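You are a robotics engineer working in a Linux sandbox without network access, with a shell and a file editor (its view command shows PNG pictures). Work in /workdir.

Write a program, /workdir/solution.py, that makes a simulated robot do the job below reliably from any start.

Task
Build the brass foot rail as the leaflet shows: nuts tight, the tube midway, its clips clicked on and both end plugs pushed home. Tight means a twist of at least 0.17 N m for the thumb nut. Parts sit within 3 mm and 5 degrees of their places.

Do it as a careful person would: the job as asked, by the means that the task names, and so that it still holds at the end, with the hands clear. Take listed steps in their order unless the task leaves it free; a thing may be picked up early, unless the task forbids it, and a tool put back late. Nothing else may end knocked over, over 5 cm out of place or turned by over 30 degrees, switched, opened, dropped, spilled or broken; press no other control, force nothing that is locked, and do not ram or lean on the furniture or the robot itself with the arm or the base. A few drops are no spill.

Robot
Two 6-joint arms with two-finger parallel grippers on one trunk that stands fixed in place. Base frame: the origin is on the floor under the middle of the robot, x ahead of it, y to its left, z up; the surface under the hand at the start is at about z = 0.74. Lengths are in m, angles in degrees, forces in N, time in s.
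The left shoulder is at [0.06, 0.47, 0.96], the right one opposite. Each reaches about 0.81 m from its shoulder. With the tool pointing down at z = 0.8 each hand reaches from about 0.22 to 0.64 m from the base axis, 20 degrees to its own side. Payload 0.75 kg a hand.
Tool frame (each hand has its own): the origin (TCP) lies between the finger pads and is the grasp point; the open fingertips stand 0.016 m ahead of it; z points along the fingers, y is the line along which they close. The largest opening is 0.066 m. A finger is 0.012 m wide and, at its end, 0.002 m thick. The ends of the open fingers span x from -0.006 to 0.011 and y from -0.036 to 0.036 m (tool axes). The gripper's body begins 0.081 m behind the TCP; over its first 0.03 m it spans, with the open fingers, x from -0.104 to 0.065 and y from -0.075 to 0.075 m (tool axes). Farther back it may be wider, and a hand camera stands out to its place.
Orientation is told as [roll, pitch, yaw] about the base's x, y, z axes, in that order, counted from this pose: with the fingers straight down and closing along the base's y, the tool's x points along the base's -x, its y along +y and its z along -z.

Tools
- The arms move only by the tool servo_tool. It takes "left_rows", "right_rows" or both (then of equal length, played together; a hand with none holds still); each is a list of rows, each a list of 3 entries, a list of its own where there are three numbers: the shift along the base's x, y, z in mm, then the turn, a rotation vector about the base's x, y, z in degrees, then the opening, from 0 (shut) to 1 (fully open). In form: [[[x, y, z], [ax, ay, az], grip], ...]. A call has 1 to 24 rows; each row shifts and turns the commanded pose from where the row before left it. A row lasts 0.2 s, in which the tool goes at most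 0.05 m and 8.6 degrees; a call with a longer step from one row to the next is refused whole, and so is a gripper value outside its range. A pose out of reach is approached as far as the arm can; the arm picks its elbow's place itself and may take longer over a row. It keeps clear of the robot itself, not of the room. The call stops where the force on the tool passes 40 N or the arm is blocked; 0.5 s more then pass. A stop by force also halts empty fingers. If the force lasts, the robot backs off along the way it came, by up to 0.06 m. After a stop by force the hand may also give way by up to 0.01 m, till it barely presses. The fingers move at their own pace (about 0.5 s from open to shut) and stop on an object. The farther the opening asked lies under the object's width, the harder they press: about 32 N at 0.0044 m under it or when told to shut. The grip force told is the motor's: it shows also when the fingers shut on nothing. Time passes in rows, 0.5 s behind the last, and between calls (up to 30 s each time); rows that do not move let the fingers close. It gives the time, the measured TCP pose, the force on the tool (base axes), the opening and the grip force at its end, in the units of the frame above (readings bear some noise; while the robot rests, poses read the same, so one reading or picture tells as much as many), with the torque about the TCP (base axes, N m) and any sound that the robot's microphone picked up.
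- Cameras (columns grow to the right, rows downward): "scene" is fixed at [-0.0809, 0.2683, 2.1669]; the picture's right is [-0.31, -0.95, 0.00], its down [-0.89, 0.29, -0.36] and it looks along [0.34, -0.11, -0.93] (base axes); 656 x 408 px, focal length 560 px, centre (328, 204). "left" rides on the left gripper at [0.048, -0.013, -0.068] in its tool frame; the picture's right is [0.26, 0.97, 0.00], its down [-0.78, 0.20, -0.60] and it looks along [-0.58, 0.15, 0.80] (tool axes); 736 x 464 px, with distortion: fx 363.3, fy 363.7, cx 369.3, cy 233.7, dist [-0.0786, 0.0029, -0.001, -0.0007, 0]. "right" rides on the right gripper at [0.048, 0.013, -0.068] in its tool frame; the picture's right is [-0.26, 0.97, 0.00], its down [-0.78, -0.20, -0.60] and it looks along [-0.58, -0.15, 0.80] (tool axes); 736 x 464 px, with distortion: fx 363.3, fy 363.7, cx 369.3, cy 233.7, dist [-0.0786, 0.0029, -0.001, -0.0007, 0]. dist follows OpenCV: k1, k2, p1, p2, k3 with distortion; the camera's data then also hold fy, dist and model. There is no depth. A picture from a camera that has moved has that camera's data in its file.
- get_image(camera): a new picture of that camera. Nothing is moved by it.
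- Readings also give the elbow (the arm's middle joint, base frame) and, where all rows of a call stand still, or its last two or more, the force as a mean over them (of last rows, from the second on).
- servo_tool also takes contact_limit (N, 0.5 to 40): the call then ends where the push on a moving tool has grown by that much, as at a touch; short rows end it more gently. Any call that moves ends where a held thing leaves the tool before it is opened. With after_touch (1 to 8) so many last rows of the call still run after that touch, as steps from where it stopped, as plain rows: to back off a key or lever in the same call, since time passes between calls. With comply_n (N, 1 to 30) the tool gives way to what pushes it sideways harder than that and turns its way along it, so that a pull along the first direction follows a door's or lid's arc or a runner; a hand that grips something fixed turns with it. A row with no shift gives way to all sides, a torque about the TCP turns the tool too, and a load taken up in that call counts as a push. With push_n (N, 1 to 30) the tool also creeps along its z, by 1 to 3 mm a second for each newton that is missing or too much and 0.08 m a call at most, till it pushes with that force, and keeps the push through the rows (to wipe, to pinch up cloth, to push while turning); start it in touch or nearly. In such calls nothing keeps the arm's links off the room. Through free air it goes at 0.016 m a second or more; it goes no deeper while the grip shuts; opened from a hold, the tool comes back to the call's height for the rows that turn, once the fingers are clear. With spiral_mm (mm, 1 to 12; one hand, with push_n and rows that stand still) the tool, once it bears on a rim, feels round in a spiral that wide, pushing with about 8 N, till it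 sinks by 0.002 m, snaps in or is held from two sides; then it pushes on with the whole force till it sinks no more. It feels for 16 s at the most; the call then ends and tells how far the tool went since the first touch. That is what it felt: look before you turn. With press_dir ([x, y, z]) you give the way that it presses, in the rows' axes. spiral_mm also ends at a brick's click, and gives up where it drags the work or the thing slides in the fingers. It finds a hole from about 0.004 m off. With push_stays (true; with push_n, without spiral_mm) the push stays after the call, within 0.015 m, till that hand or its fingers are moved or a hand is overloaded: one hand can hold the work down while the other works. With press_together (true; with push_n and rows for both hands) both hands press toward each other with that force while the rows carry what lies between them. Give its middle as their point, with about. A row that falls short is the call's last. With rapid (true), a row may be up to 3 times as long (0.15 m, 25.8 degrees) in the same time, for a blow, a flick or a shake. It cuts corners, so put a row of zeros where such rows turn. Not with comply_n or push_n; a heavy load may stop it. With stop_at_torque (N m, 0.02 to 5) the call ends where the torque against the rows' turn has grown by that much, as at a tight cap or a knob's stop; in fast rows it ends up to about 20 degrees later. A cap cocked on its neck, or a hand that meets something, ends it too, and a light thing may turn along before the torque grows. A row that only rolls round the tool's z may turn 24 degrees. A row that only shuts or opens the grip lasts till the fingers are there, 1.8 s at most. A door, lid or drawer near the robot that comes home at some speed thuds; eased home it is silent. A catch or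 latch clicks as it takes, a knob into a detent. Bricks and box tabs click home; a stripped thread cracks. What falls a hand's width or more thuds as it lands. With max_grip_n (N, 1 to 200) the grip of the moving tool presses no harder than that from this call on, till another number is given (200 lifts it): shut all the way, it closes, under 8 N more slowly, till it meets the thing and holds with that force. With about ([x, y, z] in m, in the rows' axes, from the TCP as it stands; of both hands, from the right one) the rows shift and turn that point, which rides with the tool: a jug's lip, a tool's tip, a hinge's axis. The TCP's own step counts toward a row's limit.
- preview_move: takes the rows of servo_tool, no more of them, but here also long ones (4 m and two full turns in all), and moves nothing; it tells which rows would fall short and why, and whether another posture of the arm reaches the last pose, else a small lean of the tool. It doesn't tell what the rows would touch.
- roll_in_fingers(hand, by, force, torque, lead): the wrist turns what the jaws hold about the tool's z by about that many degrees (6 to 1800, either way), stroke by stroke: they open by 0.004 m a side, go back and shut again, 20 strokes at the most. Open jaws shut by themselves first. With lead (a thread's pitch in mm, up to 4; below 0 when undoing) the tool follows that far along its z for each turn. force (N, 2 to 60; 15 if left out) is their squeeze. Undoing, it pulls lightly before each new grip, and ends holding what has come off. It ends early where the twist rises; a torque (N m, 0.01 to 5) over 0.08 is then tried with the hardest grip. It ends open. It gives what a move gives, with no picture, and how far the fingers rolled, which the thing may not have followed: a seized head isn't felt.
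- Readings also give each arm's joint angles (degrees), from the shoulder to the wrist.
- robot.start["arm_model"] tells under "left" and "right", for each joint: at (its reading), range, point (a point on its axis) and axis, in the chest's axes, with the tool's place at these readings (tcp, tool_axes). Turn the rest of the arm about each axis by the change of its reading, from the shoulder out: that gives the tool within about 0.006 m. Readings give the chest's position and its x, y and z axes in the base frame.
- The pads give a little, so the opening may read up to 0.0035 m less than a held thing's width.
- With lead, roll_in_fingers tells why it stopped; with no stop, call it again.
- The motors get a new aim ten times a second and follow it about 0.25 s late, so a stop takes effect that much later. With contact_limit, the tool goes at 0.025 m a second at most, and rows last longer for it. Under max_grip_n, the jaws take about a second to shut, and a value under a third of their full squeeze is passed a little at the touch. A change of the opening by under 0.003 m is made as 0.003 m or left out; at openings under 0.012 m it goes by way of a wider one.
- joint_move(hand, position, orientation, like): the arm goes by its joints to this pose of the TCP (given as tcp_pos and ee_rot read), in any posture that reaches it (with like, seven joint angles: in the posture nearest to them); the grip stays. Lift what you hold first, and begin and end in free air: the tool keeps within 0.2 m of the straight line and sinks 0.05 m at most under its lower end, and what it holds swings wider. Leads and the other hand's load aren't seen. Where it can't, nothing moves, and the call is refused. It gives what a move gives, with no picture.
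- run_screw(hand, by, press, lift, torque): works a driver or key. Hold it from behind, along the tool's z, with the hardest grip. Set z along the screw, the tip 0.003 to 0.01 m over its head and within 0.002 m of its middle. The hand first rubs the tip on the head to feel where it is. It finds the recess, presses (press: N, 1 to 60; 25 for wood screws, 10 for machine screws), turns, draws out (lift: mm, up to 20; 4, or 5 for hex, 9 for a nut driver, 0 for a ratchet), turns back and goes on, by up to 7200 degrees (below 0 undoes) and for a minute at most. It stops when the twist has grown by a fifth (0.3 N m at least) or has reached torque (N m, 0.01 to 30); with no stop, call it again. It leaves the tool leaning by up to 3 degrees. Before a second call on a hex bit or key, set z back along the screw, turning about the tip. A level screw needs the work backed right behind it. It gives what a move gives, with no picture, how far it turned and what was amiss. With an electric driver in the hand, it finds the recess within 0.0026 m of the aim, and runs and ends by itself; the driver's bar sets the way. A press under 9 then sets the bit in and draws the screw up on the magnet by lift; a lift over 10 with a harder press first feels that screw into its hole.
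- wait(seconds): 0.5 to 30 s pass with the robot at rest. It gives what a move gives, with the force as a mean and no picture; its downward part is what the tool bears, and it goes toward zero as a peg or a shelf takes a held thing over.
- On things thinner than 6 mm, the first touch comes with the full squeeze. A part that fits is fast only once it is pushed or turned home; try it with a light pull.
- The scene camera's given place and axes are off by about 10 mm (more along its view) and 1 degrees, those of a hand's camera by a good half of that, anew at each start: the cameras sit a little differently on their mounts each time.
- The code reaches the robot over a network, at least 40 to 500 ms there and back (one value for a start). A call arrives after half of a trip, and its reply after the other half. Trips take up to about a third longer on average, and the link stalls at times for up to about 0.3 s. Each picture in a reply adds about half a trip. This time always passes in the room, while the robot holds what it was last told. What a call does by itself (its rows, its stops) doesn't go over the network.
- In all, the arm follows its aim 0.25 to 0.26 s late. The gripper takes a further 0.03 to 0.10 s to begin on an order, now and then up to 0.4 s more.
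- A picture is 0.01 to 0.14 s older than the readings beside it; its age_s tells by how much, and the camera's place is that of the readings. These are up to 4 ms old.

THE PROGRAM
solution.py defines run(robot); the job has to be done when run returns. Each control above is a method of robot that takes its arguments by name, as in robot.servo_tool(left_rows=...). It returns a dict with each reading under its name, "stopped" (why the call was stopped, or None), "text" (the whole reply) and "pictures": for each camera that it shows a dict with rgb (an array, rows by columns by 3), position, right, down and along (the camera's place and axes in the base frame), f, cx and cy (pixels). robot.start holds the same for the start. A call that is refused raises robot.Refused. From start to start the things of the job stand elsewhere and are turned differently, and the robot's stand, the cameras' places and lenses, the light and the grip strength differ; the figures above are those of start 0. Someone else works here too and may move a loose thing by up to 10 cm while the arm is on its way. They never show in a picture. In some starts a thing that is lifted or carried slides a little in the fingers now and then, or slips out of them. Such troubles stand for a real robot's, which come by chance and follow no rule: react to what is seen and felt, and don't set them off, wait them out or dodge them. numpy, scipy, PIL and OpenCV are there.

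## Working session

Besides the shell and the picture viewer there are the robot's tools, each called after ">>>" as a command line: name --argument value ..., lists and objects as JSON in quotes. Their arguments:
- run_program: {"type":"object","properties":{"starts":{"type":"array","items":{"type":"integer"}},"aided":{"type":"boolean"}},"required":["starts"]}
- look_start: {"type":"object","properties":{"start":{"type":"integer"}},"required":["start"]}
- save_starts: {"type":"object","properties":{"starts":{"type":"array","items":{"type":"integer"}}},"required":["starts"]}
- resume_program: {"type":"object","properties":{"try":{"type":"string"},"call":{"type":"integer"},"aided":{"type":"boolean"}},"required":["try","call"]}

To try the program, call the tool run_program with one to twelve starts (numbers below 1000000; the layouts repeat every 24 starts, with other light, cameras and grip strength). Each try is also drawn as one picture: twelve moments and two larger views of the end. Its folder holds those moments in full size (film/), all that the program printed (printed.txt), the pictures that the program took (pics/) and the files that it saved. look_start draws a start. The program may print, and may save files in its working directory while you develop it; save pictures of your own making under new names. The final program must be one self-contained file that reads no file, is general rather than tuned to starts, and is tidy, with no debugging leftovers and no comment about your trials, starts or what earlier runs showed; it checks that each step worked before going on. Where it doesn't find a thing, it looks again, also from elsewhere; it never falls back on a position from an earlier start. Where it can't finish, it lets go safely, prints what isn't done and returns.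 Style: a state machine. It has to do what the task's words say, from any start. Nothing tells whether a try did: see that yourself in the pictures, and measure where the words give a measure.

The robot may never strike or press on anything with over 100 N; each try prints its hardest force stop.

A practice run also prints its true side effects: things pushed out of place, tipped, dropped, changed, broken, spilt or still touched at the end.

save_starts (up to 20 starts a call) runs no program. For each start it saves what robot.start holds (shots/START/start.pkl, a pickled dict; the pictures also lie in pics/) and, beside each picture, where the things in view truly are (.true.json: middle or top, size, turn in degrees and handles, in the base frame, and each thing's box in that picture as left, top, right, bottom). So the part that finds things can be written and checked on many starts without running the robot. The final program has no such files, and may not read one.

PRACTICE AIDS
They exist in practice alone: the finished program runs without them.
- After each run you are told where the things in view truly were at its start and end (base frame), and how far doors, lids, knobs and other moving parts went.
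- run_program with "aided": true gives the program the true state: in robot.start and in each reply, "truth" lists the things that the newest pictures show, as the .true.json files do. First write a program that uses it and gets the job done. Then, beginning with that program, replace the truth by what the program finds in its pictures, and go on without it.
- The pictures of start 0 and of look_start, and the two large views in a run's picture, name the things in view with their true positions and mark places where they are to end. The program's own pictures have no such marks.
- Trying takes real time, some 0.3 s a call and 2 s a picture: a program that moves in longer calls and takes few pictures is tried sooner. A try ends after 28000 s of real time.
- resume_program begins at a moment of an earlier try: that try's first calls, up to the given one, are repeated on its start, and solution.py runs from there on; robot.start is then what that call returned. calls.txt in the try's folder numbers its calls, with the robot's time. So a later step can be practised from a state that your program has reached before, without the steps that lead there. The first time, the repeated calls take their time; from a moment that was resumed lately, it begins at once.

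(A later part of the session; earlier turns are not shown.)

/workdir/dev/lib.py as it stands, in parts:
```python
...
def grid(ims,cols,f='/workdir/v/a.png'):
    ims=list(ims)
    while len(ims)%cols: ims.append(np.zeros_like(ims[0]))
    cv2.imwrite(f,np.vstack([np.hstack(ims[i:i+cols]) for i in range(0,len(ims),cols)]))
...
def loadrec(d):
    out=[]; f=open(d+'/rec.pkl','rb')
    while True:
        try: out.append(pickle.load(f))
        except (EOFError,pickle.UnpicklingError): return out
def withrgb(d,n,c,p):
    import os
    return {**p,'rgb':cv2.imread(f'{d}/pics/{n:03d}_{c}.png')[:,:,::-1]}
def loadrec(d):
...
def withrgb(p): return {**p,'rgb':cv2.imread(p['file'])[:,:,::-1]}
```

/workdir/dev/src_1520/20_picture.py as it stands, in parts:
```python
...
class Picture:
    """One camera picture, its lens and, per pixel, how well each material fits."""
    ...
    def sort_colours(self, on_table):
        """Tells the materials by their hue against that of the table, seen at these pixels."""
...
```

```bash
cd /workdir && cat src/50_rig.py src/12_kit.py; cat dev/replay.py; cat dev/ep.py | head -50; cat dev/eh.py | head -40
```

```text
# ---------------------------------------------------------------- moving and looking

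PAD = np.array([3.2, 0, 9]) * MM
CEILING = TABLE_Z + 0.39


class Trouble(Exception):
    """A step did not go as it should."""


class Part(Frame):
    """A thing on the table. Its merit grows and wanes with how well the pictures bear it out."""

    def __init__(self, model, kind):
        super().__init__(model, 6, SHAPES[kind])
        self.kind, self.merit, self.sure = kind, 0.2, True

    @property
    def stands_on_table(self):
        return self.T[2, 2] > 0.99 and self.p[2] < TABLE_Z + 3 * MM

    @property
    def is_loose(self):
        return self.parent is None and self.kind in KIT

    def lay(self, T, shift, yaw):
        """Takes the part to lie at about this pose; the spreads are in mm and degrees."""
        rise, tilt = (3, 5) if T[2, 2] < 0.9999 else (0.1, 0.05) if T[2, 3] < TABLE_Z + MM else (2, 0.5)
        self.put(T, [0, 0, rise, tilt, tilt, 0])
        self.stir(shift, yaw)

    def stir(self, shift, yaw):
        """Allows for the part's having been pushed over the table."""
        self.loosen([shift, shift, 0, 0, 0, 0 if self.kind in ROUND and self.T[2, 2] > 0.9 else yaw])


class Rig:
    """The robot together with the estimate of its hands and of everything on the table."""

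    def __init__(self, robot):
        self.robot, self.model = robot, Model()
        self.arms = [Arm(self.model, name, robot.start) for name in HANDS]
        self.left, self.right = self.arms
        self.scene_camera = Frame(self.model)
        self.scene_camera.put(camera_pose(robot.start["pictures"]["scene"]), [8, 8, 10, 0.7, 0.7, 0.7])
        self.board, self.parts, self.obstacles = None, [], [Part(self.model, "trunk")]
        self.obstacles[0].put(pose(EZ * robot.start["chest position"][2]), [0] * 6)
        self.reply, self.clicks, self.last_seen = robot.start, 0, None
        self.dropped, self.failed, self.phantoms = set(), [], []

    def other(self, arm):
        return self.right if arm is self.left else self.left

    def loose(self, kind=None):
        return [part for part in self.parts if part.is_loose and kind in (None, part.kind)]

    def ready(self, kind=None):
        return [part for part in self.loose(kind) if part.sure]

    def room(self, *without):
        held = [arm.held for arm in self.arms]
        return Room([b for b in self.parts + self.obstacles if b not in without and b not in held])

    def fitted_near(self, point, distance=0.11):
        return [self.board] + [part for part in self.parts if isinstance(part.parent, Part)
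                               and part.shape.distance(carry(inv(part.T), [point]))[0] < distance]

    def forget(self, part):
        self.parts.remove(part)
        self.model.spare.append(part.index)

    def lose(self, part):
        """Takes note that a part has come down somewhere near, perhaps tipped over."""
        for arm in self.arms:
            if arm.held is part:
                arm.held, arm.weight = None, 0.0
        self.last_seen = part.p
        self.dropped.add(part.kind)
        self.forget(part)

    def take(self, reply):
        for arm in self.arms:
            arm.take(reply)
        self.reply = reply
        heard = str(reply.get("heard"))
        self.clicks = max(self.clicks + heard.count("snap") + heard.count("click") - heard.count("pop"), 0)
        if reply.get("heard"): log('HEARD', reply["heard"])
        return reply

    def check_loads(self):
        for arm in self.arms:
            part = arm.held
            if part is not None and arm.width < arm.hold.width - 0.008:
                arm.held, arm.weight = None, 0.0
                if self.other(arm).held is not part:
                    self.lose(part)
                raise Trouble(f"the {part.kind} slipped out of the fingers")

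    def play(self, courses, speed=1.0, may_stop=False, **options):
        """Sends each arm through its (joint command, grip) stations; gives the reason of a stop where one may come."""
        rows = {arm: [] for arm in courses}
        for stations in zip(*courses.values()):
            goals = dict(zip(courses, stations))
            count = 1
            while True:
                steps = {}
                for arm, (q, _) in goals.items():
                    poses = [arm.linkage.forward(p) for p in np.linspace(arm.command, q, count + 1)]
                    steps[arm] = np.array([gap(a, b) for a, b in zip(poses, poses[1:])])
                all_steps = np.vstack(list(steps.values()))
                excess = max(np.linalg.norm(all_steps[:, :3], axis=1).max() / (0.045 * speed),
                             np.linalg.norm(all_steps[:, 3:], axis=1).max() / (8.4 * DEG * min(2 * speed, 2 if options.get("rapid") else 1)))
                if excess <= 1:
                    break
                count = max(count + 1, int(count * excess))
            for arm, (q, grip) in goals.items():
                rows[arm] += [[(s[:3] / MM).tolist(), (s[3:] / DEG).tolist(), min(float(grip) / arm.OPENING, 1.0)] for s in steps[arm]]
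                arm.command, arm.grip = q, grip
        for first in range(0, len(next(iter(rows.values()))), 24):
            part = {arm.name + "_rows": rows[arm][first:first + 24] for arm in rows}
            stopped = self.take(self.robot.servo_tool(**part, **options))["stopped"]
            if stopped:
                log('  STOP', stopped)
                for arm in courses:
                    arm.command, arm.adrift = arm.command_for(arm.q), True
            self.check_loads()
            if stopped and not may_stop:
                raise Trouble(f"the arm was stopped ({stopped})")
            if stopped:
                return stopped
        return None

    def anchor(self, arm):
        """Sets the arm's command anew, in free air, so that it is known exactly."""
        arm.lag.reset_offsets()
        command = arm.command_for(arm.q)
        T = arm.linkage.forward(command)
        angles = Rotation.from_matrix(T[:3, :3] @ TOOL_DOWN).as_euler("xyz", degrees=True)
        try:
            self.take(self.robot.joint_move(hand=arm.name, position=T[:3, 3].tolist(), orientation=angles.tolist(),
                                            like=self.reply[arm.name + "_joint angles"]))
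            arm.command, arm.adrift = command, False
        except self.robot.Refused:
            pass

    def lines(self, ways, grip=None, pushes=None, rest=0, pace=8 * DEG):
        """For each arm, the stations that take up its joints' friction, then lead its tool straight through true poses."""
        legs = {arm: [(A, gap(A, B)) for A, B in zip([arm.T] + way, way)] for arm, way in ways.items()}
        counts = [1 + int(max(max(norm(step[:3]) / 0.03, norm(step[3:]) / pace) for _, step in together))
                  for together in zip(*legs.values())]
        courses = {}
        for arm in ways:
            push = pushes.get(arm) if pushes else None
            qs = [arm.q] + [arm.joints_for(moved(A, step * (i + 1) / count))
                            for (A, step), count in zip(legs[arm], counts) for i in range(count)]
            commands = [arm.command_for(q, arm.way_to(q, before), push) for before, q in zip(qs, qs[1:])]
            commands.insert(0, arm.command_for(arm.q, arm.way_to(qs[1]), push))
            courses[arm] = [(q, arm.grip if grip is None else grip) for q in commands + commands[-1:] * rest]
        return courses

    def glide_all(self, goals, grip=None, pushes=None, rest=1, speed=0.5, **options):
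        """Takes the tools straight to true poses: through free air, or pushing on what they meet."""
        before = {arm: arm.q for arm in goals}
        stopped = self.play(self.lines({arm: [T] for arm, T in goals.items()}, grip, pushes, rest), speed, **options)
        if rest and not pushes and not stopped:
            for arm in goals:
                arm.learn(before[arm])
        return stopped

    def glide(self, arm, T, grip=None, push=None, rest=1, speed=0.5, **options):
        return self.glide_all({arm: T}, grip, None if push is None else {arm: push}, rest, speed, **options)

    def set_grip(self, width, *arms):
        self.play({arm: [(arm.command, width)] * 2 for arm in arms})

    def settle(self, goals, slack=(0.7, 0.7, 1.5), point=PAD, tries=6, most=7 * MM):
        """Corrects the commands till a point on each tool is truly where its goal pose puts it; gives what is left."""
        def miss(arm):
            return np.abs(carry(goals[arm], point) - carry(arm.T, point))

        for attempt in range(tries + 4):
            courses, before = {}, {arm: arm.q for arm in goals}
            for arm, T in goals.items():
                there = (miss(arm) < np.array(slack) * MM).all() and norm(gap(arm.T, T)[3:]) < 0.7 * DEG
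                if there or attempt >= tries and norm(miss(arm)) < 3.5 * MM:
                    continue
                q = arm.joints_for(T)
                needed = np.abs(q - arm.q) > np.array([0.04, 0.08, 0.07, 0.12, 0.12, 0.2]) * DEG
                command = np.where(needed, arm.command_for(q, np.sign(q - arm.q)), arm.command)
                detour = command - np.eye(6)[1] * np.sign(command[1] - arm.command_for(q)[1]) * 0.6 * DEG
                courses[arm] = [(detour, arm.grip), (command, arm.grip), (command, arm.grip)]
            if not courses:
                break
            self.play(courses)
            for arm in courses:
                if norm(miss(arm)) < 8 * MM:
                    arm.learn(before[arm])
        left = max(norm(miss(arm)) for arm in goals)
        if left > most:
            raise Trouble("the hand does not get to where it is sent")
        return left

    def raised(self, arm, q, rise, stretch=0.585):
        """Joints of a pose up to that much higher, drawn in toward the shoulder where the reach needs it."""
        T = arm.true_at(q)
        T = shifted(T, EZ * np.clip(CEILING - T[2, 3], 0, rise))
        wrist = arm.linkage.wrist(T)
        excess = norm(wrist[:2]) - np.sqrt(max(stretch ** 2 - wrist[2] ** 2, 0.25 ** 2)) if rise else 0
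        return arm.joints_for(shifted(T, -unit(wrist * [1, 1, 0]) * max(excess, 0)))

    def route(self, arm, goal, width, margin=0.012):
        """Joint waypoints that keep hand and load clear of everything on the way to a goal."""
        room = self.room()
        load = None if arm.held is None else carry(inv(arm.T) @ arm.held.T, arm.held.shape.hull)
        ends = [room.arm_gap(arm, q, width, load) for q in (arm.q, goal)]
        options = []
        for rise, stretch in [(rise, 0.585) for rise in (0, 0.03, 0.06, 0.1, 0.14, 0.19)] + [(0.08, 0.5), (0.14, 0.45), (0.2, 0.42)]:
            way = [arm.q, self.raised(arm, arm.q, rise, stretch), self.raised(arm, goal, rise, stretch), goal]
            limits = [min(margin, ends[0] - MM), margin, min(margin, ends[1] - MM)]
            if rise == 0:
                limits[1] = max(min(limits), 0)
            spare = min(room.arm_gap(arm, q, width, load) - limit for a, b, limit in zip(way, way[1:], limits)
                        for q in np.linspace(a, b, 2 + int(np.abs(b - a) @ [30, 30, 20, 12, 12, 6])))
            if spare >= 0:
                return way[1:]
            options.append((spare, rise, way[1:]))
        log('  NO ROUTE', np.array(ends) * 1e3, np.array([o[0] for o in options]) * 1e3)
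        return max(options, key=lambda option: option[:2])[2]

    def travel(self, goals, grip=None, rest=2):
        """Takes the arms through free air to true poses."""
        courses, since = {}, {}
        for arm, T in goals.items():
            if arm.adrift:
                self.anchor(arm)
            way = self.route(arm, arm.joints_for(T), arm.width if grip is None else grip)
            before = [q for q in [arm.q] + way if norm(q - way[-1]) > 1e-3] or way
            since[arm] = before[-1]
            commands = [arm.command_for(q) for q in way[:2] if norm(q - way[-1]) > 1e-3 and norm(q - arm.q) > 1e-3]
            last = arm.command_for(way[-1], 0.8 * arm.way_to(way[-1], before[-1]))
            courses[arm] = [(q, arm.grip if grip is None else grip) for q in commands + [last] * (1 + rest)]
        longest = max(map(len, courses.values()))
        courses = {arm: course + course[-1:] * (longest - len(course)) for arm, course in courses.items()}
        self.play(courses, 0.7 if any(arm.held for arm in goals) else 1.0)
        for arm in goals if rest else ():
            arm.learn(np.where(np.abs(arm.q - since[arm]) > 2 * DEG, since[arm], arm.q))

    def picture(self, arm=None):
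        """A new picture of a hand's camera, or of the scene camera."""
        name = "scene" if arm is None else arm.name
        data = self.robot.get_image(camera=name)["pictures"][name]
        if arm is not None:
            arm.stands_at(between(arm.linkage.forward(arm.q), camera_pose(data) @ inv(arm.mount), 0.6))
        picture = Picture(data, self.scene_camera if arm is None else arm.camera)
        grid, T = picture.grid(12), picture.camera.T
        seen = cast(self.in_sight(arm), T[:3, 3], picture.rays(grid) @ T[:3, :3].T)[1]
        picture.sort_colours(grid[seen == TABLE])
        return picture

    def in_sight(self, arm):
        return self.parts + self.obstacles + ([] if arm is None else arm.fingers)

    def measure(self, picture, bodies, least=0.2):
        """Refines the estimate by those bodies of whose edges the picture shows enough; gives the share of each."""
        model, shares = self.model, {}
        x, P = model.x.copy(), model.P.copy()
        while bodies:
            shares.update(zip(bodies, model.fit([(picture, body) for body in bodies], self.in_sight(picture.camera.parent))))
            if not any(0 < shares[body] < least for body in bodies):
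                break
            model.x, model.P = x.copy(), P.copy()
            bodies = [body for body in bodies if shares[body] >= least]
        return shares

BOTH = (-1, 1)


def board_shape():
    stud = [(0, 19.9), (2.85, 19.9), (2.85, 58.4), (2.15, 59.7), (0, 59.7)]
    return Shape([(box((-229.8, 229.8), (-54.8, 54.8), (0, 19.9)), WALNUT)]
                 + [(lathe(stud, at=(x, 0, 0), sides=16), STEEL) for x in (-185, -85, 85, 185)]
                 + [(box((-12, 12), (s * 54.8, s * 77), (0, 1.5)), STEEL) for s in BOTH], step=1.51)


def block_shape():
    return Shape([(box((-70, 70), (-24.9, 24.9), (0, 18.1)), OAK)] + [hole(3.7, s * 50, 18.1) for s in BOTH])


def bracket_shape():
    post = [(0, 4.7), (16, 4.7), (10.6, 8.5), (10.6, 29.6), (0, 29.6)]
    return Shape([(box((-64, 64), (-19.9, 19.9), (0, 4.7)), BRASS), (lathe(post, sides=24), BRASS),
                  (ring(19.4, 24.4, -11.8, 11.8, at=(0, 0, 52), axis="x", span=(180, 360), sides=16), BRASS)]
                 + [(box((s * 8.2, s * 11.8), (t * 23.4, t * 27.7), (41.5, 51.9)), BRASS) for s in BOTH for t in BOTH]
                 + [hole(3.6, s * 50, 4.7) for s in BOTH])


def nut_shape():
    """Its knurled wall mirrors what is round it, so only its faces have a colour of their own."""
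    wall = [(0, 0.02), (10.85, 0.02), (11.1, 1.5), (11.1, 10.5), (10.85, 11.98), (0, 11.98)]
    return Shape([(ring(0, 10.85, z, z + 0.02, sides=24), STEEL) for z in (11.98, 0)]
                 + [(lathe(wall, sides=24), ANY), hole(3.5, 0, 12), hole(3.5, 0, 0)])


def tube_shape():
    return Shape([(ring(16.5, 19, -220, 220, at=(0, 0, 19), axis="x", sides=48), BRASS)], step=3.01)


def clip_shape():
    return Shape([(ring(19.7, 24.6, -11.8, 11.8, at=(0, 0, 9.7), axis="x", span=(0, 180), sides=16), BRASS)]
                 + [(box((-7.3, 7.3), (s * 23.4, s * 28), (0, 17.4)), BRASS) for s in BOTH])


def plug_shape():
    dome = [(19 * np.cos(a), 35.2 + 9.8 * np.sin(a)) for a in np.linspace(0, np.pi / 2, 7)]
    return Shape([(lathe([(0, 0), (14.15, 0), (15.6, 3), (15.6, 26.7), (19, 26.7)] + dome), BRASS)])


def finger_shape(side):
    cuts = [(15.2, -1.05, 8.95, 8.95, 1.16, -0.27, -0.27), (-18.8, -12.4, 15.4, 16, 15.7, 2.7, 3.4),
            (-45, -25, 30, 30, 22, 4, 4), (-62, -25, 32, 32, 24, 4, 4)]
    sections = [[(back, side * pad_back, z), (pad_front, side * pad, z), (front, side * outer, z), (back, side * outer, z)]
                for z, back, pad_front, front, outer, pad_back, pad in cuts]
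    return Shape([(loft(sections), BLACK)], exact_above=-17)


def leaflet_shape():
    """The leaning leaflet; the hands also keep out of the room behind it, where its prop stands."""
    shape = Shape([(loft([[(x, 96, 0), (x, -37, 265), (x, -38, 265), (x, 95, 0)] for x in (-210, 210)]), PAPER)], step=5.01)
    shape.solids = [(np.array([0, -z / 4, z + 5]) * MM, np.array([210, 96 - z / 4, 5]) * MM, None) for z in range(0, 265, 10)]
    shape.low[1] = -0.096
    return shape


def tube_rests_shape():
    return Shape([(box((s * 125, s * 155), (-32, 32), (0, 22)), OAK) for s in BOTH], step=5.01)


def trunk_shape():
    """The slab that carries the arms, from the chest."""
    return Shape([(box((-300, 184), (-640, 640), (-260, -121)), BLACK)], step=100)


SHAPES = {"board": board_shape(), "block": block_shape(), "bracket": bracket_shape(), "nut": nut_shape(),
          "tube": tube_shape(), "clip": clip_shape(), "plug": plug_shape(), "leaflet": leaflet_shape(),
          "tube rests": tube_rests_shape(), "trunk": trunk_shape(), "finger+": finger_shape(1), "finger-": finger_shape(-1)}
# The middle and the half sides, in mm, of the face by which a big thing is found, and how far ahead it is looked for.
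FACES = {"board": ((0, 0, 20), (230, 0, 0), (0, 55, 0)), "tube": ((0, 0, 19), (220, 0, 0), (0, 19, 0)),
         "leaflet": ((0, 29, 132), (210, 0, 0), (0, -66, 132))}
AHEAD = {"board": 0.52, "tube": 0.42, "leaflet": 0.76}
KIT = {"block": 2, "bracket": 2, "nut": 4, "tube": 1, "clip": 2, "plug": 2}
ROUND = ("nut", "plug")
WEIGHT = {"block": 0.9, "bracket": 2.8, "nut": 0.3, "tube": 3.6, "clip": 0.7, "plug": 2.4}

# Heights over the table, and places along the board and the tube.
BOARD_TOP, BLOCK_Z, BRACKET_Z, PLATE_Z, THREAD_Z, STUD_TOP, AXIS_Z = np.array([20, 22.3, 40.7, 45.4, 52, 60, 92.6]) * MM
PAIR_X, STUD_X = 0.135, (-0.185, -0.085, 0.085, 0.185)
TUBE_HALF, TUBE_RADIUS, SPIGOT, PLUG_HEIGHT, CLIP_AXIS, CLIP_TOP = np.array([220, 19, 26.7, 45, 9.7, 34.3]) * MM
# replay.py RUNDIR [exp.py ...]: runs the current src + experiment on the recorded replies; MEAS list gets (call, picture, outlines, found)
import sys,os,glob,pickle
os.makedirs('/tmp/rp',exist_ok=True)
exec(open('/workdir/dev/lib.py').read())
def log(*a):
    if VERB: print(*a)
VERB=True
class End(Exception): pass
class Replay:
    class Refused(Exception): pass
    def __init__(s,d):
        s.R=[e for e in loadrec(d) if e[0]!='note']; s.n=0; s.i=0; s.truth=None; s.start=s.fix(s.R[0][2])
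    def fix(s,r):
        r=dict(r); s.truth=r.get('truth',s.truth)
        if 'pictures' in r: r['pictures']={c:withrgb(p) if p['file'] else p for c,p in r['pictures'].items()}
        return r
    def __getattr__(s,n):
        def f(**a):
            s.n+=1; s.i+=1
            if s.i>=len(s.R) or s.R[s.i][0]!=n: raise End(f'{s.i} {n}')
            if 'refused' in s.R[s.i][2]: raise s.Refused(s.R[s.i][2]['refused'])
            return s.fix(s.R[s.i][2])
        return f
    def note(s,**a): pass
MEAS=[]
def replay(d,files,hook=None,state=None):
    g=globals()
    exec(open('/workdir/dev/aided.py').read(),g)
    if state:
        import zlib,base64; g['STATE']=base64.b85encode(zlib.compress(open(state,'rb').read()))
    for f in files: exec(compile(open(f).read(),f,'exec'),g)
    g['save_state']=lambda rig,name:None
    rb=Replay(os.path.abspath(d)); old=Rig.measure
    def measure(self,picture,bodies,*a,**k):
        if hook: hook(self,rb,picture,bodies,'before')
        f=old(self,picture,bodies,*a,**k)
        if hook: hook(self,rb,picture,bodies,f)
        return f
    Rig.measure=measure
    try: run(rb)
    except (End,Trouble) as e: print('end',repr(e))
    Rig.measure=old
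# ep.py: replays run dirs with their own solution.py and stores each see_hold call (state before, picture, refs, truth) -> /tmp/ep/<run>.pkl
import sys,os,glob,pickle,io,zlib
d=os.path.abspath(sys.argv[1]); os.makedirs('/tmp/ep',exist_ok=True); os.makedirs('/tmp/rp',exist_ok=True)
L={}; exec(open('/workdir/dev/lib.py').read(),L)
src=open(d+'/solution.py').read(); src=src[:src.index('# ---- dev recorder')]
G={'__name__':'sol'}; os.chdir('/tmp/rp'); exec(compile(src,'sol','exec'),G); G['log']=lambda *a:None; G['print']=G['log']
class End(Exception): pass
class Rec:
    class Refused(Exception): pass
    def __init__(s):
        s.R=[e for e in L['loadrec'](d) if e[0]!='note']; s.n=0; s.truth=None; s.start=s.fix(s.R[0][2])
    def fix(s,r):
        r=dict(r); s.truth=r.get('truth',s.truth)
        if 'pictures' in r: r['pictures']={c:L['withrgb'](p) if p['file'] else p for c,p in r['pictures'].items()}
        return r
    def __getattr__(s,n):
        def f(**a):
            if s.n>=s.stop: raise End(f'{s.n} {n}')
            if s.R[s.n+1][0]!=n and n!='get_image': return s.fix([e for e in s.R[:s.n+1] if 'left_tcp_pos' in e[2] and e[0]!='get_image'][-1][2])
            while s.R[s.n+1][0]!=n:
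                s.n+=1
                if s.n>=s.stop: raise End(f'{s.n} {n}')
                if 'refused' not in s.R[s.n][2]: s.rig.take(s.R[s.n][2])
            s.n+=1
            if 'refused' in s.R[s.n][2]: raise s.Refused(s.R[s.n][2]['refused'])
            return s.fix(s.R[s.n][2])
        return f
    def note(s,**a): pass
G['Rec']=Rec; G['save_state']=lambda *a:None
rb=Rec(); out=[]
def dump(obj,rig):
    keep=rig.reply; rig.reply={k:v for k,v in keep.items() if k not in('pictures','truth')}
    b=io.BytesIO(); G['_P'](b).dump(obj); rig.reply=keep; return zlib.compress(b.getvalue())
def wrap(name):
    old=G[name]
    def new(rig,picture,*a):
        arm=picture.camera.parent
        blob=dump((rig,arm,a),rig); r=old(rig,picture,*a)
        out.append(dict(what=name,call=rb.n,blob=blob,held=None if arm.held is None else (id(arm.held),arm.held.kind),result=r if name!='observe' else None))
        return r
    G[name]=new
for n in ('see_hold','observe','see_seat'): wrap(n)
ns=sorted(int(f.split('_')[-1][:-4]) for f in glob.glob(d+'/state_*.pkl'))+[len(rb.R)-1]
for a,b in zip(ns,ns[1:]):
    if d.endswith('19') and a>150: break
    job,state=G['load_state'](rb,open(f'{d}/state_{a}.pkl','rb').read()); rb.stop=b; rb.rig=job.rig
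    try:
        if state and state!='tighten': job.step(state)
    except End as e: print('end',state,a,b,e)
print(d,len(out),rb.n,len(rb.R))
# eh.py kind [variant.py] [v]: re-runs see_hold over recorded episodes, compares with truth
exec(open('/workdir/dev/ed.py').read())
kinds=sys.argv[1].split(',')
for f in sys.argv[2:]:
    if f.endswith('.py'): exec(open(f).read())
only=[a[1:] for a in sys.argv[2:] if a[0]=='@']
def episodes(D):
    ep=[]
    for e in D:
        if e['what']=='see_hold': 
            if ep and (ep[-1]['held'][1]!=e['held'][1]): yield ep; ep=[]
            ep.append(e)
        elif ep and e['held'] is None: yield ep; ep=[]
    if ep: yield ep
ALL=[]; BOARDS=pickle.load(open('/workdir/dev/boards_true.pkl','rb'))
for name in RUNS:
    if only and name.split('start')[1] not in only: continue
    D,R=data(name)
    for ep in episodes(D):
        if ep[0]['held'][1] not in kinds: continue
        rig,arm,_=unblob(ep[0]['blob']); part=arm.held; n=ep[0]['call']; rows=[]
        truth_board=np.r_[BOARDS[int(name.split('start')[1])%24],0]; gauge=np.r_[(rig.board.p-truth_board)[:2],0]
        if 'reset_hold' in globals(): reset_hold(rig,arm)
        for e in ep[:9]:
            if e is not ep[0] and unblob(e['blob'])[1].name!=arm.name or e['call']-n>14: break
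            r2,a2,args=unblob(e['blob'])
            for i in range(n+1,e['call']+1):
                if R[i][0]!='get_image' and 'refused' not in R[i][2]: rig.take(R[i][2])
            if e is not ep[0]: arm.stands_at(a2.linkage.forward(a2.q))
            n=e['call']; refs=rig.fitted_near(part.p) if args and args[0] else ()
            if part.kind=='plug' and refs: [p.loosen([1.5,0,0,0,0,0]) for p in refs if p.kind=='tube']
            pic=pic_of(rig,arm,R,n); first=part.local
            ok=see_hold(rig,pic,refs)
            sh=rig.model.fit([(pic,part)],rig.in_sight(arm),False)[0] if False else getattr(part,'share',0)
            c=carry(part.T,part.shape.middle); t=truth_of(R,n,part.kind,c-gauge)
            if t and (refs or e is ep[0]):
                tilt=angle_between(part.T[:3,2],EZ)/DEG
                g=np.r_[(rig.board.p-truth_board)[:2],0]
                rows.append((*((c-g-t['centre'])/MM),tilt,t['tilt'],ok,sh,norm(gap(first,part.local)[:3])/MM))
        if len(rows)>2 and np.abs(np.array(rows)[:,2]).max()<40:
```

```bash
cd /workdir && cat > dev/t73.py <<'E'
# colours of the fitted blocks against the table
exec(open('/workdir/dev/lib.py').read())
d=sys.argv[1]; R=[e for e in loadrec(d) if e[0]!='note']
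ims=[]
for c in map(int,sys.argv[2:]):
    k=max(i for i,e in enumerate(R) if i<=c and e[0]=='get_image'); cam,p=list(R[k][2]['pictures'].items())[0]
    p=withrgb(p); pic=Picture(p,None); pic.sort_colours(pic.grid(12))
    rgb=p['rgb'][...,::-1].copy()
    m=np.stack([pic.material[0],pic.material[2],pic.material[1]],-1)
    ims+= [cv2.resize(cv2.rotate(x,cv2.ROTATE_180),None,fx=.7,fy=.7,interpolation=cv2.INTER_AREA) for x in (rgb,m)]
grid(ims,2)
E
python3 dev/t73.py runs/044_start218 99 118 120 122; cat dev/ed.py; ls /tmp/ep | head -50
```

```text
# dataset helpers
exec(open('/workdir/dev/lib.py').read())
exec(open('/workdir/dev/aided.py').read())
VERB=False
def log(*a):
    if VERB: print(*a)
class Rec:
    truth=None
    class Refused(Exception): pass
def unblob(blob):
    class L(pickle.Unpickler):
        def persistent_load(s,i): return {'C':globals(),'S':SHAPES,'R':[Rec()]}[i[0]][i[1]]
    return L(io.BytesIO(zlib.decompress(blob))).load()
def data(name): return pickle.load(open(f'/tmp/ep/{name}.pkl','rb')),[e for e in loadrec('/workdir/runs/'+name) if e[0]!='note']
def pic_of(rig,arm,R,call):
    while R[call][0]!='get_image': call-=1
    d=withrgb(R[call][2]['pictures'][arm.name]); picture=Picture(d,arm.camera)
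    g,T=picture.grid(12),picture.camera.T
    picture.sort_colours(g[cast(rig.in_sight(arm),T[:3,3],picture.rays(g)@T[:3,:3].T)[1]==TABLE]); return picture
def truth_of(R,call,kind,p,r=.03):
    c=[t for t in R[call][2].get('truth',()) if KIND.get(t['name'])==kind and np.hypot(t['centre'][0]-p[0],t['centre'][1]-p[1])<r]
    return min(c,key=lambda t:norm(np.array(t['centre'])-p)) if c else None
RUNS=sorted(f.split('/')[-1][:-4] for f in glob.glob('/tmp/ep/*.pkl'))
033_start0.pkl
033_start1.pkl
033_start10.pkl
033_start11.pkl
033_start13.pkl
033_start19.pkl
033_start2.pkl
033_start3.pkl
033_start4.pkl
033_start5.pkl
033_start7.pkl
033_start9.pkl
```

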